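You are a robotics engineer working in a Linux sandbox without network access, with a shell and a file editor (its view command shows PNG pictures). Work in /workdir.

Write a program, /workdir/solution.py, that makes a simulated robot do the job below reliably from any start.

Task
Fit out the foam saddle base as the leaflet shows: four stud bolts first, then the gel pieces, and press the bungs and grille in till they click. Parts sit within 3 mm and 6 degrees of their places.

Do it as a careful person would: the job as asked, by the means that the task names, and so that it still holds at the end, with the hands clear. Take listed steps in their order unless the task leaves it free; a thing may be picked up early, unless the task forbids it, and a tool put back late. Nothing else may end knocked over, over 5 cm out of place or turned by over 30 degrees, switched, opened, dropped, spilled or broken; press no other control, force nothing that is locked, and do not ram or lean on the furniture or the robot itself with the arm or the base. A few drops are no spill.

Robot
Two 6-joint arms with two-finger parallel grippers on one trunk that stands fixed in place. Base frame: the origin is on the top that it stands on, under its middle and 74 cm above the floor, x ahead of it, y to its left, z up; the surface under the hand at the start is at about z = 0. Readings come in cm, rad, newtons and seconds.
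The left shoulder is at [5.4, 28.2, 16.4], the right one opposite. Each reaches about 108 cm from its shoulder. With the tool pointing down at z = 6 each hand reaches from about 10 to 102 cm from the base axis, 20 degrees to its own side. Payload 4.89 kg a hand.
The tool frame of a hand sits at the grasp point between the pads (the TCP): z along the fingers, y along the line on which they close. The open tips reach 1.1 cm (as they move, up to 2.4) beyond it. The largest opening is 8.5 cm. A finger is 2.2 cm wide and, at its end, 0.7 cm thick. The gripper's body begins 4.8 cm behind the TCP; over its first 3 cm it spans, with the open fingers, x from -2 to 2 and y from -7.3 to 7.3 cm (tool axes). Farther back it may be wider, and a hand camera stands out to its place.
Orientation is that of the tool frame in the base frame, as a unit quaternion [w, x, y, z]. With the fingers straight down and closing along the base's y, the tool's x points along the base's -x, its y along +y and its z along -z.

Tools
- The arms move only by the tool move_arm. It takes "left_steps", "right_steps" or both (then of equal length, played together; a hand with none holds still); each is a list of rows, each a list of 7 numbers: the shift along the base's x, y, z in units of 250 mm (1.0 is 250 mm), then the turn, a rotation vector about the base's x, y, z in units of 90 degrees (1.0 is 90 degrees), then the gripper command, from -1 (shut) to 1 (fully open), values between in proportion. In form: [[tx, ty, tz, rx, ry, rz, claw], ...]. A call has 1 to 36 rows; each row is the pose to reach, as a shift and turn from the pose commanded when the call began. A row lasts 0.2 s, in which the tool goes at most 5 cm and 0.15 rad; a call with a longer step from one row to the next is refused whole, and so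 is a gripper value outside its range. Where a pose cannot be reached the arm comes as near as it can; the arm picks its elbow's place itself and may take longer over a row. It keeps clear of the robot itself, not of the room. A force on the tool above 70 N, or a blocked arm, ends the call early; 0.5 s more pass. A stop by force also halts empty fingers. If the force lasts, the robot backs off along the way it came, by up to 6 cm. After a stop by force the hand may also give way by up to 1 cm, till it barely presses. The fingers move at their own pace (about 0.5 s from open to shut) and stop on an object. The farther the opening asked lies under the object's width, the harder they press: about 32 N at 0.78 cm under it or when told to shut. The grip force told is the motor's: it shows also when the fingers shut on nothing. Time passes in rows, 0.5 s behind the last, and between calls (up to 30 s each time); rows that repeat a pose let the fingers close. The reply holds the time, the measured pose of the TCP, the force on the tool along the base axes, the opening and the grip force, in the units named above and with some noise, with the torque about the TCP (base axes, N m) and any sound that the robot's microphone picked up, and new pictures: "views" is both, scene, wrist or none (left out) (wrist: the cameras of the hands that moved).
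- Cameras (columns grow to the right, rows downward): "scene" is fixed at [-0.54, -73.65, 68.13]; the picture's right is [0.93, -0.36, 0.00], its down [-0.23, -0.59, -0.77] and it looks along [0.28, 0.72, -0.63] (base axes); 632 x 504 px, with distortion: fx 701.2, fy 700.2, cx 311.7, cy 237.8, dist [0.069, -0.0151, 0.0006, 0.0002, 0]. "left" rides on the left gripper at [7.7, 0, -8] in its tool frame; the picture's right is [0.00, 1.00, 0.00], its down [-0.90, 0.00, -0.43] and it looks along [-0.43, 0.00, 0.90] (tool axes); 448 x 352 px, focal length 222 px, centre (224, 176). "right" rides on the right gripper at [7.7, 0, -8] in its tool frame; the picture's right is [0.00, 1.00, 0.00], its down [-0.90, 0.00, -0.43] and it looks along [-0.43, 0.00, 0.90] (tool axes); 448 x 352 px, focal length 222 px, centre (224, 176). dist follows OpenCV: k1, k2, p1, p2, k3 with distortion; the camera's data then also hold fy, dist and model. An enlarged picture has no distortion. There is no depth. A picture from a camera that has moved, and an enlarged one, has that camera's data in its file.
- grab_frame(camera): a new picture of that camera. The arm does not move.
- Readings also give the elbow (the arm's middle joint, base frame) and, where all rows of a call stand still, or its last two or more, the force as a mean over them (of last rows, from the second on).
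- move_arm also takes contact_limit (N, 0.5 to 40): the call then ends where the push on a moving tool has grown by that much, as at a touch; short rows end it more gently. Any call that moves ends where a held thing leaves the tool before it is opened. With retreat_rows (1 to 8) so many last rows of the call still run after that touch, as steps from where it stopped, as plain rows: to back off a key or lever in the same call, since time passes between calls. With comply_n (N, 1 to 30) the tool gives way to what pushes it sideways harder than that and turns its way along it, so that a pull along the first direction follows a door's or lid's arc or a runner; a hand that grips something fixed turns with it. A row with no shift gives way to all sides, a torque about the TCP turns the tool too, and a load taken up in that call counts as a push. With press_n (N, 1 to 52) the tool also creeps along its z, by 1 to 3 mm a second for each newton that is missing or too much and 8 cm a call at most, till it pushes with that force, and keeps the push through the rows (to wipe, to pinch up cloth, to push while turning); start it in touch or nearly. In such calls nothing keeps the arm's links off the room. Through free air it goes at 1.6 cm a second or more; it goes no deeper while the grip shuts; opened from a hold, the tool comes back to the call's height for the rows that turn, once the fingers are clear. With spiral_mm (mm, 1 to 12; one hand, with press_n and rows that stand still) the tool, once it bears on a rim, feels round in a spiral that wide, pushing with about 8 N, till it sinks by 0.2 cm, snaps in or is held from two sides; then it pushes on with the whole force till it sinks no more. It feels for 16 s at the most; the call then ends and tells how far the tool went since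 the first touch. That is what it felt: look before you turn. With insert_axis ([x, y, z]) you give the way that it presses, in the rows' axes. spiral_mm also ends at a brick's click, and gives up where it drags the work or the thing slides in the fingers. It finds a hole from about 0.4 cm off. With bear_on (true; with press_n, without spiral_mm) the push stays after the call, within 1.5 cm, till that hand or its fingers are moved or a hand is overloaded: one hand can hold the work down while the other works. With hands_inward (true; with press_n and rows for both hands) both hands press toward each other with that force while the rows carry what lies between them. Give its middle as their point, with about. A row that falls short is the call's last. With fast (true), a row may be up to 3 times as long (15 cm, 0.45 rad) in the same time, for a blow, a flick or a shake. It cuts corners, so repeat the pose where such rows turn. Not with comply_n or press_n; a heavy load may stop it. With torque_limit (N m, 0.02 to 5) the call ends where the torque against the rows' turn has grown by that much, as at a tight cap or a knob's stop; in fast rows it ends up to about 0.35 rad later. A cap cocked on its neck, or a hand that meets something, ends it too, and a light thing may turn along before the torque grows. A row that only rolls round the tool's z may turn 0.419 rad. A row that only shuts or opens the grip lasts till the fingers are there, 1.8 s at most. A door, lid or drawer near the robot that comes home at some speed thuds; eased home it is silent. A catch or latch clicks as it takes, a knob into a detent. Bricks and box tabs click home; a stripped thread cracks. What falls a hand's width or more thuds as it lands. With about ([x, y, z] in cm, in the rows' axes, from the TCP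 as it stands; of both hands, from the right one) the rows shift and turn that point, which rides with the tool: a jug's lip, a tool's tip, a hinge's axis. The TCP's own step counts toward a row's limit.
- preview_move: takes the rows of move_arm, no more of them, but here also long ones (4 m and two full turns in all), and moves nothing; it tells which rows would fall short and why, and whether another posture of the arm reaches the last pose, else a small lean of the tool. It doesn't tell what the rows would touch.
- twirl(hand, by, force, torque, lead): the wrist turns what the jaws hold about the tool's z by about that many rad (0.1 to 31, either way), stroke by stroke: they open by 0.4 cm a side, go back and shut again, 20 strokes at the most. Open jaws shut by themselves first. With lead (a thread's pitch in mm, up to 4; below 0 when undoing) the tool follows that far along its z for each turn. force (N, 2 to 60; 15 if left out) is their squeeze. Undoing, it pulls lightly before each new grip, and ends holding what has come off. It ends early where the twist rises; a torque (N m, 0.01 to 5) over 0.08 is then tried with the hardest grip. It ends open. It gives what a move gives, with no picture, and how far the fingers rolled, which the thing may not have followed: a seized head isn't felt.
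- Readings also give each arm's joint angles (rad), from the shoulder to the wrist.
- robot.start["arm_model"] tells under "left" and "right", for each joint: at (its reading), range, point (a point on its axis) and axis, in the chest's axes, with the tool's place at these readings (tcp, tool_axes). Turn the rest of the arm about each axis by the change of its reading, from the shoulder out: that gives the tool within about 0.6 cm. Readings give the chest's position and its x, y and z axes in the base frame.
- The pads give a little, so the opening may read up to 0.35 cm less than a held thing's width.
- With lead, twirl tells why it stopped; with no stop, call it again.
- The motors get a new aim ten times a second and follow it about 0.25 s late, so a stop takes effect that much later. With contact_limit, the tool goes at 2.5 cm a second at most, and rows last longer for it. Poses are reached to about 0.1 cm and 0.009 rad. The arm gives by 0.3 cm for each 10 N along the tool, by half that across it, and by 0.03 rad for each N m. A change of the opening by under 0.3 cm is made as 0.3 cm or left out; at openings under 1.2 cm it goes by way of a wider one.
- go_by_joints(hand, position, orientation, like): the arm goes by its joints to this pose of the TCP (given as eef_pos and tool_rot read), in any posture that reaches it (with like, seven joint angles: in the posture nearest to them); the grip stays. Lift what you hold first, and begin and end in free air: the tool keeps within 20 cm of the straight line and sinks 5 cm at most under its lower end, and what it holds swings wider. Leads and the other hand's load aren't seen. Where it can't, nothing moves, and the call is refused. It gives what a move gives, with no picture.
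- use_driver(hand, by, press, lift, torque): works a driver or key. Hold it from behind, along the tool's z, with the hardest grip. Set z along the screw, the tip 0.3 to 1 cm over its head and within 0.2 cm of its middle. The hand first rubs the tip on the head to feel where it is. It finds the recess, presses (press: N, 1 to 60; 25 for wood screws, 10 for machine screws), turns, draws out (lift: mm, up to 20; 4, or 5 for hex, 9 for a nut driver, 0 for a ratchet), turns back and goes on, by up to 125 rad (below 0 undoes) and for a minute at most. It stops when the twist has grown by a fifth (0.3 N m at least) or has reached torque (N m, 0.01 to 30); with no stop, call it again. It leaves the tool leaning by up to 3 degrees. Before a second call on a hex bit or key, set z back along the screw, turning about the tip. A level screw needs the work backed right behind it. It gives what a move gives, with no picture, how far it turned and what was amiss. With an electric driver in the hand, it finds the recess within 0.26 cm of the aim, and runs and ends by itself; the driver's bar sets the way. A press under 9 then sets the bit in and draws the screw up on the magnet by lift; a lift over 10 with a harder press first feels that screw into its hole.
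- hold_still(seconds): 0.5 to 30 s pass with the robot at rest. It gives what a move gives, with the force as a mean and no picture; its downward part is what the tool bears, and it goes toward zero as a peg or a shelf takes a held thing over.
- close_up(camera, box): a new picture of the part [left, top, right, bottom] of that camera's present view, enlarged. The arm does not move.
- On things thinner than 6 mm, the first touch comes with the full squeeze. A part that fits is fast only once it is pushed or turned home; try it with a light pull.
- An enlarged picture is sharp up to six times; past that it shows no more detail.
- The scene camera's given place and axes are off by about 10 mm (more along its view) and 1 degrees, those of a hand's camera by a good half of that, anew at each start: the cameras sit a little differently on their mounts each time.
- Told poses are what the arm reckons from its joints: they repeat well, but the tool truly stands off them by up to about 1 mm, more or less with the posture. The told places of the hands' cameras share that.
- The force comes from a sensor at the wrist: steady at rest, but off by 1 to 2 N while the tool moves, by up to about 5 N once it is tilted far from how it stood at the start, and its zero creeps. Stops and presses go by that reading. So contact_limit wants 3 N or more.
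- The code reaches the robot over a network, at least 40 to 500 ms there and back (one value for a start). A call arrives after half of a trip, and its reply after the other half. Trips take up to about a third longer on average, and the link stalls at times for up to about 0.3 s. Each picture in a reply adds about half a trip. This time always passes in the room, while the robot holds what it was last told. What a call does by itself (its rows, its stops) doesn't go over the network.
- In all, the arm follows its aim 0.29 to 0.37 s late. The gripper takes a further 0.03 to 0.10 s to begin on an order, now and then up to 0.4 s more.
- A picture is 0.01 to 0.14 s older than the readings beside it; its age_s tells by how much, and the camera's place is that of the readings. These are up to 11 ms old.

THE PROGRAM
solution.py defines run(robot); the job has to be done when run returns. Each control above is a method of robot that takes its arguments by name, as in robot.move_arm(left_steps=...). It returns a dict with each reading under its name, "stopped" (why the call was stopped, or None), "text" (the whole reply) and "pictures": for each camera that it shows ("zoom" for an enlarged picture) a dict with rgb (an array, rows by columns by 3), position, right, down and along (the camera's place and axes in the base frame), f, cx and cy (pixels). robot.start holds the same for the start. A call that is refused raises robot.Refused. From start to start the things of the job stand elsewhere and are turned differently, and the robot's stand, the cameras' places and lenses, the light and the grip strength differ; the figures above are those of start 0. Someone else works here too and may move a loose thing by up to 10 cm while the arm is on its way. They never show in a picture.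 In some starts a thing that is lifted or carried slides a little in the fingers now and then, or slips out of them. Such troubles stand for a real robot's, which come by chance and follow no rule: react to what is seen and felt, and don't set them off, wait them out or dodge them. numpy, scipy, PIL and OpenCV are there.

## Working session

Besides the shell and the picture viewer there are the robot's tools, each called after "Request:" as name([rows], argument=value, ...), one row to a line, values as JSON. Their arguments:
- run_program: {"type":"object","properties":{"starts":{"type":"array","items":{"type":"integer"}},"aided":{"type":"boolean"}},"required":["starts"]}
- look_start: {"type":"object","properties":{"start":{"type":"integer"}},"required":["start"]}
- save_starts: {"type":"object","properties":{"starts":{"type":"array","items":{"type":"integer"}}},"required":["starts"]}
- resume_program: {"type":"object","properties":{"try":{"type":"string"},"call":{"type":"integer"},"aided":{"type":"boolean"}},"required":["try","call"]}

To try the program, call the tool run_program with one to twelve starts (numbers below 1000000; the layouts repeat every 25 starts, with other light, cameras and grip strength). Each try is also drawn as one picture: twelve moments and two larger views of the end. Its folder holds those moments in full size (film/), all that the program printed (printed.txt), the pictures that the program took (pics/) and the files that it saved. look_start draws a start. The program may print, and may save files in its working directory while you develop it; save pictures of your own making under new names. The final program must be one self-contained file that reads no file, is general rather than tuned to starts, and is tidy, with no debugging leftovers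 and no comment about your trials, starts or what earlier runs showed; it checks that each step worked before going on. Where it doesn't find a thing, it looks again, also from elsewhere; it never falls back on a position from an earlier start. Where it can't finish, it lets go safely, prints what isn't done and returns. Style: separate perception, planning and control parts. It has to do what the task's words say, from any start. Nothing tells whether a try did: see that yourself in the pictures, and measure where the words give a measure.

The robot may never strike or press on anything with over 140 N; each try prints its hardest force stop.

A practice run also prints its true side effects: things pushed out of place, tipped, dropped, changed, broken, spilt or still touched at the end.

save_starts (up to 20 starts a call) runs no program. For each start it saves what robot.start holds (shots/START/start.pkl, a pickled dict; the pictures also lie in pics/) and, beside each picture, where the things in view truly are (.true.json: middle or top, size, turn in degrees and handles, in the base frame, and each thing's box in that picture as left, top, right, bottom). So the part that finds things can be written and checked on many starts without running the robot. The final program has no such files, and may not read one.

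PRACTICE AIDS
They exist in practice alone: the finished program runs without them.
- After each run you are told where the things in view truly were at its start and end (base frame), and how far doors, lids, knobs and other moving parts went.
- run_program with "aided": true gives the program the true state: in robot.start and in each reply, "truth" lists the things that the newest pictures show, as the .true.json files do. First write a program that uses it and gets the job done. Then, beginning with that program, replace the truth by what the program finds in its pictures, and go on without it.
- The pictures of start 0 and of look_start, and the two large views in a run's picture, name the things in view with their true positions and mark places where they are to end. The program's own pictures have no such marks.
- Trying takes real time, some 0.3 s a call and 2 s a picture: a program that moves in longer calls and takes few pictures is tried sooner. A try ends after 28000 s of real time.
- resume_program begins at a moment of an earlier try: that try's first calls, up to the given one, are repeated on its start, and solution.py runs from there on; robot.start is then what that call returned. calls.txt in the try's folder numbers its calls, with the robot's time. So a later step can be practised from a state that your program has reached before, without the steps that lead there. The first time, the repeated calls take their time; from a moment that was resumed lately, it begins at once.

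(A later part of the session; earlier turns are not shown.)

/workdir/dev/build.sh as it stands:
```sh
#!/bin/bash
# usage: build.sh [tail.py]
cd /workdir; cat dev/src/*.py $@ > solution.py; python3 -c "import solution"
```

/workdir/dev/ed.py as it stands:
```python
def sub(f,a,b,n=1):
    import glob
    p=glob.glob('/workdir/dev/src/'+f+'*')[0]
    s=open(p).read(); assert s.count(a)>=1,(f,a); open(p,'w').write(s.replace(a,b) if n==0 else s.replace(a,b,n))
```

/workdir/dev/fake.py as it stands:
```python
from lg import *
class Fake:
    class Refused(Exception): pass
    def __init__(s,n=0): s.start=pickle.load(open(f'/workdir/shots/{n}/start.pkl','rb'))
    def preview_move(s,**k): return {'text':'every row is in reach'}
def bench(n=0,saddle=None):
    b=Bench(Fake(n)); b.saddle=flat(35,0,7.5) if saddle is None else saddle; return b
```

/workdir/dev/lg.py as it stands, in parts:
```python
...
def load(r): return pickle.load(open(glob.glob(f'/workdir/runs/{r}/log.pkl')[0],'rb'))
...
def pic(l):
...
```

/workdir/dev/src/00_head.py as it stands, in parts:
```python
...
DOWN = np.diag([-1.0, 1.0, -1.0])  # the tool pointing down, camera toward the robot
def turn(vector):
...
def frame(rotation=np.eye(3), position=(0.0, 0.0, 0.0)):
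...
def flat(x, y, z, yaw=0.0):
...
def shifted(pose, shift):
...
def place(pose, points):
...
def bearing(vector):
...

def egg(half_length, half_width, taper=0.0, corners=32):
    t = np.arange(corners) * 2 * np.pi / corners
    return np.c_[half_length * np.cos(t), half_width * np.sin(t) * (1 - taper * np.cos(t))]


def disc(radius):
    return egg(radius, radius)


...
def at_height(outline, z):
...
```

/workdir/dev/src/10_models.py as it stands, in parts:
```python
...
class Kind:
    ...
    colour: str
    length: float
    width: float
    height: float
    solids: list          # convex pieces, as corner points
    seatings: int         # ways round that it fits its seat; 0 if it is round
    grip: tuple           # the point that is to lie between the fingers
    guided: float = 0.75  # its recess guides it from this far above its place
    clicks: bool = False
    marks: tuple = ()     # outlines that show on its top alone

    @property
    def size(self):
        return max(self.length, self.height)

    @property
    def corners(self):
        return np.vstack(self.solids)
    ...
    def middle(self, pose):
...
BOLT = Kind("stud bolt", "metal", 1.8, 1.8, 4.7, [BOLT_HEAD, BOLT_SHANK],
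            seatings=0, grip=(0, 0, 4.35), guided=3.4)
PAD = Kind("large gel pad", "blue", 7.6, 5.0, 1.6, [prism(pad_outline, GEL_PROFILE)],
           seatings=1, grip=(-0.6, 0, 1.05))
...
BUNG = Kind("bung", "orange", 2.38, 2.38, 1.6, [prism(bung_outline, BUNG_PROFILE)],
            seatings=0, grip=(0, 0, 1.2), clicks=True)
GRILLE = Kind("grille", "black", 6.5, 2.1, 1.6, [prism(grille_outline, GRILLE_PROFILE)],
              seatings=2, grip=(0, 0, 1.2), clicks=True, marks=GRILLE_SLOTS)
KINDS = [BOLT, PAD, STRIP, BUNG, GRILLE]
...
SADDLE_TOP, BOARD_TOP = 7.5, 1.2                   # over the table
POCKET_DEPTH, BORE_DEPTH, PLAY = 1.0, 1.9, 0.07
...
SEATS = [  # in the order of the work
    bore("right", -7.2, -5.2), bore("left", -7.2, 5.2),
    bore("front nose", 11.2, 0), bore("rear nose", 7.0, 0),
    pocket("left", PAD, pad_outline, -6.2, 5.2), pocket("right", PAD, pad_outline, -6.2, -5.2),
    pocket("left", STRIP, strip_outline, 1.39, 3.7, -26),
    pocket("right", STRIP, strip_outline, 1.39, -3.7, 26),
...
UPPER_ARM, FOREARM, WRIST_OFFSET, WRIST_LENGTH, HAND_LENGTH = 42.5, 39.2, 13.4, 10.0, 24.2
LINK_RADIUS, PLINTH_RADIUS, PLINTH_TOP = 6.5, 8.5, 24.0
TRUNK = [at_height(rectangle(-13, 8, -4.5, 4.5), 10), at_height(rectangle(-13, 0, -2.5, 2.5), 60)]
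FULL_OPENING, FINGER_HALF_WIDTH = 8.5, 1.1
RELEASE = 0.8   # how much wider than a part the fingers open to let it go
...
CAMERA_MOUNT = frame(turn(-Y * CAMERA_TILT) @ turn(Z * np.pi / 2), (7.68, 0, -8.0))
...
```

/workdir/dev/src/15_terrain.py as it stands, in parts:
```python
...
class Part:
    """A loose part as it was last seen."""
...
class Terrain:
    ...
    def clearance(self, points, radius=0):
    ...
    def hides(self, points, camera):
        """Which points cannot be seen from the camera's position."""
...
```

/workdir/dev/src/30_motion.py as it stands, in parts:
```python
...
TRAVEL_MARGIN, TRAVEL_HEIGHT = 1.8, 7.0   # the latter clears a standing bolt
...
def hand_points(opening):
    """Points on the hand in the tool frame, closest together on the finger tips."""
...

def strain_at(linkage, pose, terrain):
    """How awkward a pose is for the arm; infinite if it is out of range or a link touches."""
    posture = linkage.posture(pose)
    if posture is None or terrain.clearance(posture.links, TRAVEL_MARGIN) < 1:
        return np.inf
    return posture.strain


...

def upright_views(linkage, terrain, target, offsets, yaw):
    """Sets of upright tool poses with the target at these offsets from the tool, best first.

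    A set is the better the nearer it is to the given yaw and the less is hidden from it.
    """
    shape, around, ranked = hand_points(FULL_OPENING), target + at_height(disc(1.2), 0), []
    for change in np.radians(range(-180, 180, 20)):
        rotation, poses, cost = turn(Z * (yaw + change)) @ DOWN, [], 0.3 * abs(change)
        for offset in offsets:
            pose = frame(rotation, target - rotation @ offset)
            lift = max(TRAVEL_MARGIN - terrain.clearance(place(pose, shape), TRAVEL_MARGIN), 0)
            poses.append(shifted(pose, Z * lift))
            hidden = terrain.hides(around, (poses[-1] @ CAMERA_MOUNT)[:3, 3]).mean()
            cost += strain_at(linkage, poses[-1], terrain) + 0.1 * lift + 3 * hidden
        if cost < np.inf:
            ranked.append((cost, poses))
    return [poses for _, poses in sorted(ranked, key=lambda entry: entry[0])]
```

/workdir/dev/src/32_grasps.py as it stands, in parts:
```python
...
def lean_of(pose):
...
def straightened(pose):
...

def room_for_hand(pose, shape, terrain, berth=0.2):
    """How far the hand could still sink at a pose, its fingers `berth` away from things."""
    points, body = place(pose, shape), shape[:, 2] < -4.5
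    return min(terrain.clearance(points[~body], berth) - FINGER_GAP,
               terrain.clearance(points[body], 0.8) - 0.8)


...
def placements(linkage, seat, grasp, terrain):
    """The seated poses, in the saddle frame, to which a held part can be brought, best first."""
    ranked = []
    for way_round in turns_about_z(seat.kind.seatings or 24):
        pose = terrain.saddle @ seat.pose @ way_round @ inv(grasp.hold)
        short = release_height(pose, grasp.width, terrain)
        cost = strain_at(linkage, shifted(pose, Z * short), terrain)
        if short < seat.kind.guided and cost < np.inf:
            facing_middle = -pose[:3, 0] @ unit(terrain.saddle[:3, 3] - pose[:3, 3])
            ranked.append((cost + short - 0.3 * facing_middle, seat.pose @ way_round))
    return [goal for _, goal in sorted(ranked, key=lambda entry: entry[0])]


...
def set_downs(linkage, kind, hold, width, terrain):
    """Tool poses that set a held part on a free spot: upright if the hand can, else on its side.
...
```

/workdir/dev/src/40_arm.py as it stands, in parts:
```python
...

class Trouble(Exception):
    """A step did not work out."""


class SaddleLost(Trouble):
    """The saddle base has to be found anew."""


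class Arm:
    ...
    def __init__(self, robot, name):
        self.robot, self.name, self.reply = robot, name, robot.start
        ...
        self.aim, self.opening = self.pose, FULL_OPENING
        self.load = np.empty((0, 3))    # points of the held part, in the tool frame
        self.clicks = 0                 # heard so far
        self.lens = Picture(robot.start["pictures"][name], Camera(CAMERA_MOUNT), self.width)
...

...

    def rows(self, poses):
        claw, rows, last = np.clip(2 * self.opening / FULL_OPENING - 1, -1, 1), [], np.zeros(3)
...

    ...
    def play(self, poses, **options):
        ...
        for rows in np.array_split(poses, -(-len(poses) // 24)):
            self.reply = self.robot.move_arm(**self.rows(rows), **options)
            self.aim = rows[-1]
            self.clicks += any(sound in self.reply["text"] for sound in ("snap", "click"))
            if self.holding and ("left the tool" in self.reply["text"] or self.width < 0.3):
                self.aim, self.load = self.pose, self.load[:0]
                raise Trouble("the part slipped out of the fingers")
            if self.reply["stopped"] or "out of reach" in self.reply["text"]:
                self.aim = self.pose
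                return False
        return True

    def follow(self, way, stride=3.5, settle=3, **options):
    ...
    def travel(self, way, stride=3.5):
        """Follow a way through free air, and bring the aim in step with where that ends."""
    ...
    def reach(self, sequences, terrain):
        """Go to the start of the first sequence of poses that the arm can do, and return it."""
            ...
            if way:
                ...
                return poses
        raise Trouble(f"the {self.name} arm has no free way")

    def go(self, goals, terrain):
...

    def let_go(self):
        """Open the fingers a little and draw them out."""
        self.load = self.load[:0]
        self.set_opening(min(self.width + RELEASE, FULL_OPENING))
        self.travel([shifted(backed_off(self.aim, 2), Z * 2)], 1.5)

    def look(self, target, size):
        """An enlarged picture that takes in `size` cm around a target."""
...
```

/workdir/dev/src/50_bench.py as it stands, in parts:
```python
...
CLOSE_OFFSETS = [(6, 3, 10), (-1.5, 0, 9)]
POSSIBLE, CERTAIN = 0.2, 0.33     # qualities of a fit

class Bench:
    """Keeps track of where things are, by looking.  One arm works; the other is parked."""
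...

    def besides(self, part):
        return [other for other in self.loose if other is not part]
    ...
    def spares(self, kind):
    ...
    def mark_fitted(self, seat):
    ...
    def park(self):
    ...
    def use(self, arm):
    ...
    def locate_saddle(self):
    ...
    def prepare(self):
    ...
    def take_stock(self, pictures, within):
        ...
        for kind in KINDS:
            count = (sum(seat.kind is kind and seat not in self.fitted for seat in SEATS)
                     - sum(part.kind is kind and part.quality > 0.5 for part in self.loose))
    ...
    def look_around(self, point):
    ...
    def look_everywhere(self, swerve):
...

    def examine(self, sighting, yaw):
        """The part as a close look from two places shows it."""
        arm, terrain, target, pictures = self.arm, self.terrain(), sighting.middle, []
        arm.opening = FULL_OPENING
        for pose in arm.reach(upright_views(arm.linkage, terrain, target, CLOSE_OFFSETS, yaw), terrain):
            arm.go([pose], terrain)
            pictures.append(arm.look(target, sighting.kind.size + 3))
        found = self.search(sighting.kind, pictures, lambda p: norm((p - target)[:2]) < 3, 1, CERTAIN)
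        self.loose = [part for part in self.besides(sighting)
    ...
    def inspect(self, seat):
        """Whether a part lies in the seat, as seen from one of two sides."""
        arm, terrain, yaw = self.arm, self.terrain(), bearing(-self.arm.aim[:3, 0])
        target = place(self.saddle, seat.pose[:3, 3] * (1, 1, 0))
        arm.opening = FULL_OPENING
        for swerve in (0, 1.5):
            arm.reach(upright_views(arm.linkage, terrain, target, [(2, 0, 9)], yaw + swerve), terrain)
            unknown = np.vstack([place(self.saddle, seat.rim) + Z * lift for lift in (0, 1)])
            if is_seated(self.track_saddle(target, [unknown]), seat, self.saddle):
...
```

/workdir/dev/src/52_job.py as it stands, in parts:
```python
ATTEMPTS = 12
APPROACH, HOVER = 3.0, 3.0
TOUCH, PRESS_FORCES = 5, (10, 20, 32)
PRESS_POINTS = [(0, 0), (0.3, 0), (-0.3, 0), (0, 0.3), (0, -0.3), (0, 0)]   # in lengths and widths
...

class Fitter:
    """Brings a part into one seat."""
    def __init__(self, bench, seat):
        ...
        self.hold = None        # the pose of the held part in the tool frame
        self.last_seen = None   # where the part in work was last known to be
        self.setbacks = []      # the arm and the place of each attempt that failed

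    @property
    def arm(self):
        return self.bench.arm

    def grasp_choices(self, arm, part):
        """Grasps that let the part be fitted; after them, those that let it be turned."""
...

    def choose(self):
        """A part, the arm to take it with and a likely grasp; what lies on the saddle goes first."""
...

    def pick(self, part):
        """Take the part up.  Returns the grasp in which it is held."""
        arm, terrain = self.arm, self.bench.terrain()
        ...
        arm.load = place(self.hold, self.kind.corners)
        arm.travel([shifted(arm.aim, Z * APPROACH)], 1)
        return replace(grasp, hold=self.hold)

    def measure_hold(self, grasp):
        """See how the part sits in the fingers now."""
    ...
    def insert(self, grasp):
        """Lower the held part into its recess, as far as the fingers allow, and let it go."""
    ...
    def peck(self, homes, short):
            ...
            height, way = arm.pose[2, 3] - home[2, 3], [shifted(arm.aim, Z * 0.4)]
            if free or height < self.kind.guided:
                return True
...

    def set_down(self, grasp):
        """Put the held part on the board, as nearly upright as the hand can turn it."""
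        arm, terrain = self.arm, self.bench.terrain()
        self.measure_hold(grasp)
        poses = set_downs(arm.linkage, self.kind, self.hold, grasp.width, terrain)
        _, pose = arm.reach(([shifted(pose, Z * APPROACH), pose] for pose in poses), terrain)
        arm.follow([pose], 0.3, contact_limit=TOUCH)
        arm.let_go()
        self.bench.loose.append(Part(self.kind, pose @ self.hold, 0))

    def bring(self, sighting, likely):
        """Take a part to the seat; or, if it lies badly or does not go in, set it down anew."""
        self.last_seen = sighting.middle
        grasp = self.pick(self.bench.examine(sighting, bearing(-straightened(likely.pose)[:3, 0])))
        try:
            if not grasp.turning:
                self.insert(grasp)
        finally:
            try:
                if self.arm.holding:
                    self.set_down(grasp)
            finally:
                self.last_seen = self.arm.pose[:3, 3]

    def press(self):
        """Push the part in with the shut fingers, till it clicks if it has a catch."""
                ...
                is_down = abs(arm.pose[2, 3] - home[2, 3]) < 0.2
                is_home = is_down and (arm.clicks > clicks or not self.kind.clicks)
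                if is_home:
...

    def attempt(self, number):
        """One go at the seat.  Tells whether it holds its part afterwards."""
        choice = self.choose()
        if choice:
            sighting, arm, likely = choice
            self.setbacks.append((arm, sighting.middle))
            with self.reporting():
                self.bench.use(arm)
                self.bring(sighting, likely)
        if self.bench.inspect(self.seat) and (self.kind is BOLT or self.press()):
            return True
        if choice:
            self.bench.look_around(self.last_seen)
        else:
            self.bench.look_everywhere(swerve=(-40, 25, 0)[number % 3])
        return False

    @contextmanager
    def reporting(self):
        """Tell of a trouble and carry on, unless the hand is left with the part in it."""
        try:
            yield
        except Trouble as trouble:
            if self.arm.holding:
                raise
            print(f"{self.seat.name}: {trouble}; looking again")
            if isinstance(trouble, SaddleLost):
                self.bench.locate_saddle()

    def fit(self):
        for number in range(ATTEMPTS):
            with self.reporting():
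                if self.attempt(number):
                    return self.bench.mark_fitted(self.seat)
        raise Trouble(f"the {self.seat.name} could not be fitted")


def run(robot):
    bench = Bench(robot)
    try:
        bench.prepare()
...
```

View /tmp/a.png

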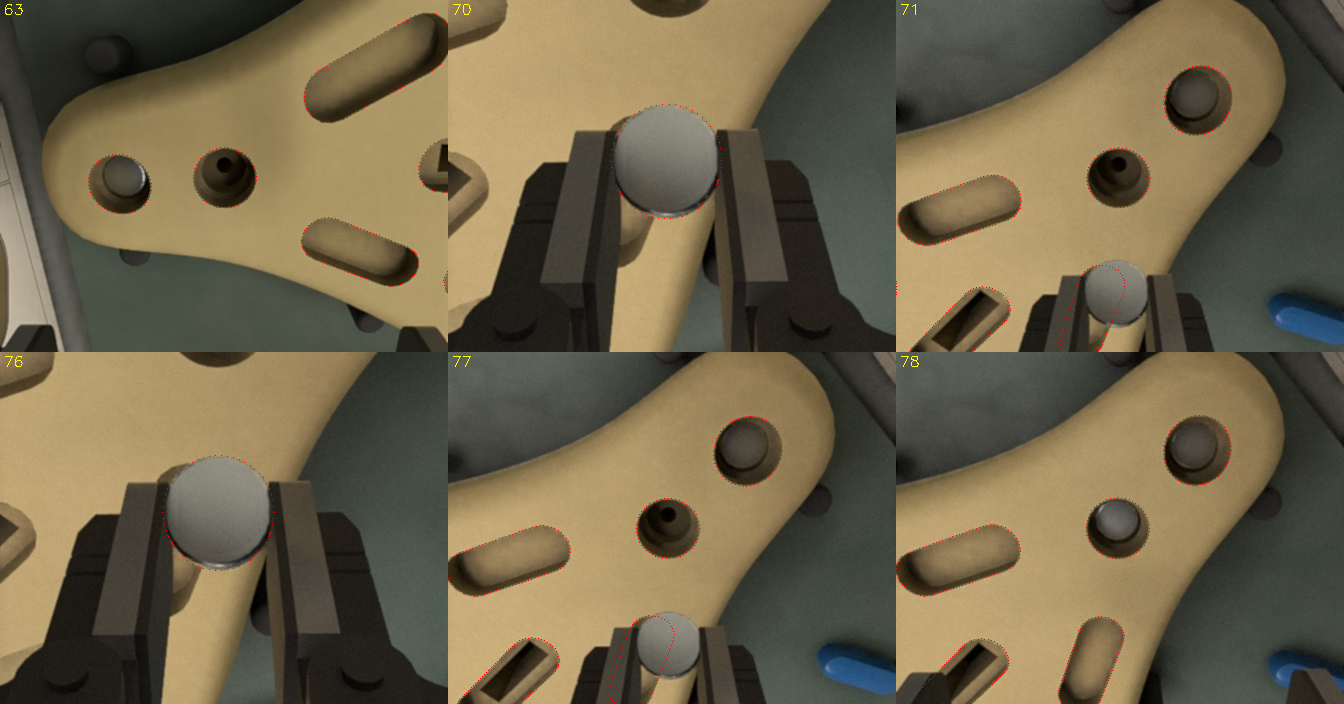

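```bash
cd /workdir && cat > /tmp/e.py <<'E'
import sys;sys.path[:0]=['/workdir/dev']
from ed import sub
import re
sub('10','''    clicks: bool = False
''','''    catch: float = 0.0    # it stops this far above its place until it is pressed to a click
''')
sub('10','grip=(0, 0, 1.2), clicks=True)','grip=(0, 0, 1.2), catch=0.9)')
sub('10','clicks=True, marks','catch=0.1, marks')
sub('10','6.5, 8.5, 24.0','6.5, 9.2, 28.0')
s=open('dev/src/30_motion.py').read()
s=s[:s.index('def upright_views')]+'''def close_views(linkage, terrain, target, offset, yaw):
    """Tool poses with the target at about this offset from the tool, best first.

    A good one is upright, near the given yaw, and has nothing in its line of sight.
    """
    shape, around, ranked = hand_points(FULL_OPENING), target + at_height(disc(1.2), 0), []
    for change, lean in np.radians(list(product(range(-180, 180, 20), (0, 25, -20, 50)))):
        rotation = turn(Z * (yaw + change)) @ turn(Y * lean) @ DOWN
        pose = frame(rotation, target - rotation @ offset)
        lift = max(TRAVEL_MARGIN - terrain.clearance(place(pose, shape), TRAVEL_MARGIN), 0)
        pose = shifted(pose, Z * lift)
        hidden = terrain.hides(around, (pose @ CAMERA_MOUNT)[:3, 3]).mean()
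        ranked.append((strain_at(linkage, pose, terrain) + 0.3 * abs(change) + 1.5 * abs(lean)
                       + 0.15 * lift + 3 * hidden, pose))
    return cheapest_first(ranked)


'''
open('dev/src/30_motion.py','w').write(s)
sub('30','''def strain_at(''','''def cheapest_first(ranked):
    """The options of these (cost, option) pairs in order, without the impossible ones."""
    return [option for cost, option in sorted(ranked, key=lambda pair: pair[0]) if cost < np.inf]


def strain_at(''')
sub('32','''        if short < seat.kind.guided and cost < np.inf:
''','''        if short < seat.kind.guided:
''')
sub('32','return [goal for _, goal in sorted(ranked, key=lambda entry: entry[0])]','return cheapest_first(ranked)')
sub('50','0.2, 0.33','0.2, 0.27')
sub('50','''    def examine(self, sighting, yaw):
        """The part as a close look from two places shows it."""
        arm, terrain, target, pictures = self.arm, self.terrain(), sighting.middle, []
        arm.opening = FULL_OPENING
        for pose in arm.reach(upright_views(arm.linkage, terrain, target, CLOSE_OFFSETS, yaw), terrain):
            arm.go([pose], terrain)
            pictures.append(arm.look(target, sighting.kind.size + 3))
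''','''    def come_close(self, target, offset, yaw):
        arm, terrain = self.arm, self.terrain()
        arm.opening = FULL_OPENING
        arm.go(close_views(arm.linkage, terrain, target, offset, yaw), terrain)

    def examine(self, sighting, yaw):
        """The part as a close look from two places shows it."""
        target, pictures = sighting.middle, []
        for offset in CLOSE_OFFSETS:
            self.come_close(target, offset, yaw)
            pictures.append(self.arm.look(target, sighting.kind.size + 3))
''')
sub('50','''        arm, terrain, yaw = self.arm, self.terrain(), bearing(-self.arm.aim[:3, 0])
        target = place(self.saddle, seat.pose[:3, 3] * (1, 1, 0))
        arm.opening = FULL_OPENING
        for swerve in (0, 1.5):
            arm.reach(upright_views(arm.linkage, terrain, target, [(2, 0, 9)], yaw + swerve), terrain)
''','''        target, yaw = place(self.saddle, seat.pose[:3, 3] * (1, 1, 0)), yaw_of(self.arm.aim)
        for swerve in (0, 1.5):
            self.come_close(target, (2, 0, 9), yaw + swerve)
''')
s=open('dev/src/50_bench.py').read().rstrip()+'''

    def review(self):
        """Look at each fitted part that still shows, and strike off any that has left its seat."""
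        for seat in [seat for seat in self.fitted if seat.kind is not BOLT]:
            if not self.inspect(seat):
                self.fitted.remove(seat)


'''
open('dev/src/50_bench.py','w').write(s)
sub('32','''def room_for_hand(''','''def yaw_of(pose):
    return bearing(-straightened(pose)[:3, 0])


def room_for_hand(''')
sub('40','''            self.reply = self.robot.move_arm(**self.rows(rows), **options)
''','''            try:
                self.reply = self.robot.move_arm(**self.rows(rows), **options)
            except self.robot.Refused as refusal:
                raise Trouble(f"a move was refused: {refusal}") from refusal
''')
s=open('dev/src/52_job.py').read()
a=s.index('PECKS ='); b=s.index('class Fitter')
s=s[:a]+'''PECKS = [[(0, 0), (0, 0)], [(0, 0), *disc(0.12, 6)], [(0, 0), *disc(0.24, 8)], disc(0.38, 10)]


'''+s[b:]
open('dev/src/52_job.py','w').write(s)
sub('00','''def disc(radius):
    return egg(radius, radius)''','''def disc(radius, corners=32):
    return egg(radius, radius, 0, corners)''')
sub('00','taper=0.0, corners=32','taper, corners')
sub('52','if free or height < self.kind.guided:','if free or height < max(self.kind.guided, self.kind.catch + 0.25):')
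sub('52','not self.kind.clicks','not self.kind.catch')
s=open('dev/src/52_job.py').read()
a=s.index('    def choose(self)'); b=s.index('    def pick(self')
s=s[:a]+'''    def choices(self):
        """Parts, each with an arm to take it and a likely yaw of the hand, best first.

        What lies on the saddle goes first.  What seems out of reach may yet get a closer look.
        """
        ranked = []
        for part, arm in product(self.bench.spares(self.kind), self.bench.arms):
            grasp, offset = next(self.grasp_choices(arm, part), None), part.middle - arm.linkage.base
            cost, yaw = (grasp.cost, yaw_of(grasp.pose)) if grasp else (30 - norm(offset) / 10, bearing(offset))
            cost += sum(1 + (other is arm) for other, at in self.setbacks if norm(at - part.middle) < 2)
            cost += (arm is not self.arm) + 10 * max(0.5 - part.quality, 0)
            in_the_way = part.quality > CERTAIN and part.middle[2] > SADDLE_TOP - POCKET_DEPTH
            ranked.append((cost - 15 * in_the_way, (part, arm, yaw)))
        return cheapest_first(ranked)

'''+s[b:]
a=s.index('    def set_down(self'); b=s.index('    def press(self')
s=s[:a]+'''    def set_down(self, grasp):
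        """Put the held part on the board, as nearly upright as the hand can turn it."""
        arm, terrain = self.arm, self.bench.terrain()
        self.measure_hold(grasp)
        poses = set_downs(arm.linkage, self.kind, self.hold, grasp.width, terrain)
        with suppress(NoWay):   # then it is lowered right where it is
            arm.reach(([shifted(pose, Z * APPROACH), pose] for pose in poses), terrain)
        arm.lower(terrain)
        self.bench.loose.append(Part(self.kind, arm.pose @ self.hold, 0))
        arm.let_go()

    def bring(self, sighting, yaw):
        """Take a part to the seat; or, if it lies badly or does not go in, set it down anew."""
        grasp = self.pick(self.bench.examine(sighting, yaw))
        try:
            self.arm.travel([shifted(self.arm.aim, Z * APPROACH)], 1)
            if not grasp.turning:
                self.insert(grasp)
        finally:
            if self.arm.holding:
                self.set_down(grasp)

'''+s[b:]
a=s.index('    def attempt(self')
s=s[:a]+'''    def attempt(self, number):
        """One go at the seat.  Tells whether it holds its part afterwards."""
        bench, choices = self.bench, self.choices()
        if choices:
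            sighting, arm, yaw = choices[0]
            self.setbacks.append((arm, sighting.middle))
            arm.parted_at = sighting.middle
            with self.reporting():
                bench.use(arm)
                self.bring(sighting, yaw)
        last_seen = self.arm.parted_at
        may_be_in = not choices or norm((last_seen - (bench.saddle @ self.seat.pose)[:3, 3])[:2]) < 8
        if may_be_in and bench.inspect(self.seat) and (self.kind is BOLT or self.press()):
            return True
        if choices and number % 4 < 3:
            bench.look_around(last_seen)
        else:
            bench.look_everywhere(swerve=(-40, 25, 0)[number % 3])
        return False

    @contextmanager
    def reporting(self):
        """Tell of a trouble and carry on."""
        try:
            yield
        except Trouble as trouble:
            print(f"{self.seat.name}: {trouble}; looking again")
            if isinstance(trouble, SaddleLost):
                self.bench.locate_saddle()

    def fit(self):
        for number in range(ATTEMPTS):
            with self.reporting():
                if self.attempt(number):
                    return self.bench.mark_fitted(self.seat)
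        raise Trouble(f"the {self.seat.name} could not be fitted")


def run(robot):
    bench = Bench(robot)
    try:
        bench.prepare()
        for _ in range(ROUNDS):
            for seat in bench.empty_seats:
                Fitter(bench, seat).fit()
            bench.review()
            if not bench.empty_seats:
                break
    except Trouble as trouble:
        print(f"Stopped: {trouble}")
    with suppress(Trouble):
        bench.park()
    missing = ", ".join(seat.name for seat in bench.empty_seats)
    print(f"Not fitted: {missing}" if missing else "All parts are fitted.")
'''
open('dev/src/52_job.py','w').write(s)
sub('52','ATTEMPTS = 12','ATTEMPTS, ROUNDS = 12, 3')
sub('52','''        self.last_seen = None   # where the part in work was last known to be
''','')
sub('52','''        arm.travel([shifted(arm.aim, Z * APPROACH)], 1)
        return replace''','''        return replace''')
sub('52','"""Take the part up.  Returns','"""Take hold of the part.  Returns')
sub('50','''    def besides(self''','''    @property
    def empty_seats(self):
        return [seat for seat in SEATS if seat not in self.fitted]

    def besides(self''')
sub('50','sum(seat.kind is kind and seat not in self.fitted for seat in SEATS)','sum(seat.kind is kind for seat in self.empty_seats)')
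sub('40','''class SaddleLost(''','''class NoWay(Trouble):
    """The arm cannot get to where it should; it has not moved."""


class SaddleLost(''')
sub('40','raise Trouble(f"the {self.name} arm has no free way")','raise NoWay(f"the {self.name} arm has no free way")')
sub('40','''        self.clicks = 0 ''','''        self.parted_at = None           # where the part in work was last known to be
        self.clicks = 0 ''')
sub('40','''                self.aim, self.load = self.pose, self.load[:0]
''','''                self.aim = self.pose
                self.unload()
''')
sub('40','''    def rows(self, poses):''','''    def unload(self):
        self.load, self.parted_at = self.load[:0], self.pose[:3, 3]

    def rows(self, poses):''')
sub('40','''    def let_go(self):
        """Open the fingers a little and draw them out."""
        self.load = self.load[:0]
''','''    def lower(self, terrain):
        """Sink straight down till the held part or the hand is about to touch."""
        room = min(terrain.clearance(place(self.aim, self.load)),
                   room_for_hand(self.aim, hand_points(self.width + RELEASE), terrain))
        self.follow([shifted(self.aim, -Z * max(room, 0))], 0.3, contact_limit=TOUCH)

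    def let_go(self):
        """Open the fingers a little and draw them out."""
        self.unload()
''')
sub('52','TOUCH, PRESS_FORCES = 5, (10, 20, 32)','PRESS_FORCES = (10, 20, 32)')
sub('40','''class Trouble(Exception):''','''TOUCH = 5   # a careful move ends at this force


class Trouble(Exception):''')
E
python3 /tmp/e.py && dev/build.sh && cat > /tmp/t.py <<'E'
import sys;sys.path[:0]=['/workdir/dev']
from fake import *
L=load('017_start18'); l=L[55]; p=pic(l)
sad=L[54]['saddle']; b=bench(18,sad); b.arm=b.arms[0]; a=b.arm
part=Part(PAD,flat(10.2,-29.2,0,np.radians(-79))); b.loose=[part]; b.fitted=SEATS[:5];T=b.terrain()
f=Fitter(b,SEATS[5]); t=time.time(); c=f.choices(); print(time.time()-t,[(x[1].name,np.degrees(x[2])) for x in c])
for g in islice(f.grasp_choices(a,part),5): print(g.pose[:3,3],np.degrees([lean_of(g.pose),yaw_of(g.pose)]),g.cost,g.turning)
for off in CLOSE_OFFSETS:
  t=time.time()
  for q in close_views(a.linkage,T,l['target'],off,c[0][2])[:4]:
    print(off,q[:3,3],np.degrees([lean_of(q),yaw_of(q)]))
  print(time.time()-t)
E
python3 /tmp/t.py
```

```text
0.1782970428466797 [('left', np.float64(-79.0)), ('right', np.float64(71.7936414337645))]
[  9.907 -27.693   2.803] [ 12. -79.] 2.9615949150407648 False
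[  9.932 -27.819   2.78 ] [ 25. -79.] 3.0711578573335623 False
[ 10.027 -28.308   3.013] [ 25. -79.] 3.4011578507977247 False
(6, 3, 10) [ 20.316 -28.711   7.164] [25. 21.]
(6, 3, 10) [  7.444 -23.266  10.636] [  0. 141.]
(6, 3, 10) [ 19.48  -25.297   7.164] [25. 41.]
(6, 3, 10) [ 17.528 -22.376   7.164] [25. 61.]
0.08610081672668457
(-1.5, 0, 9) [ 10.92  -24.941   8.58 ] [ 20. -99.]
(-1.5, 0, 9) [ 12.394 -25.448   8.58 ] [  20. -119.]
(-1.5, 0, 9) [ 13.605 -26.429   8.58 ] [  20. -139.]
(-1.5, 0, 9) [ 14.408 -27.765   8.58 ] [  20. -159.]
0.016709566116333008
```

```bash
cd /workdir && dev/build.sh dev/spy.py dev/tail_d.py
```

```text
(no output)
```

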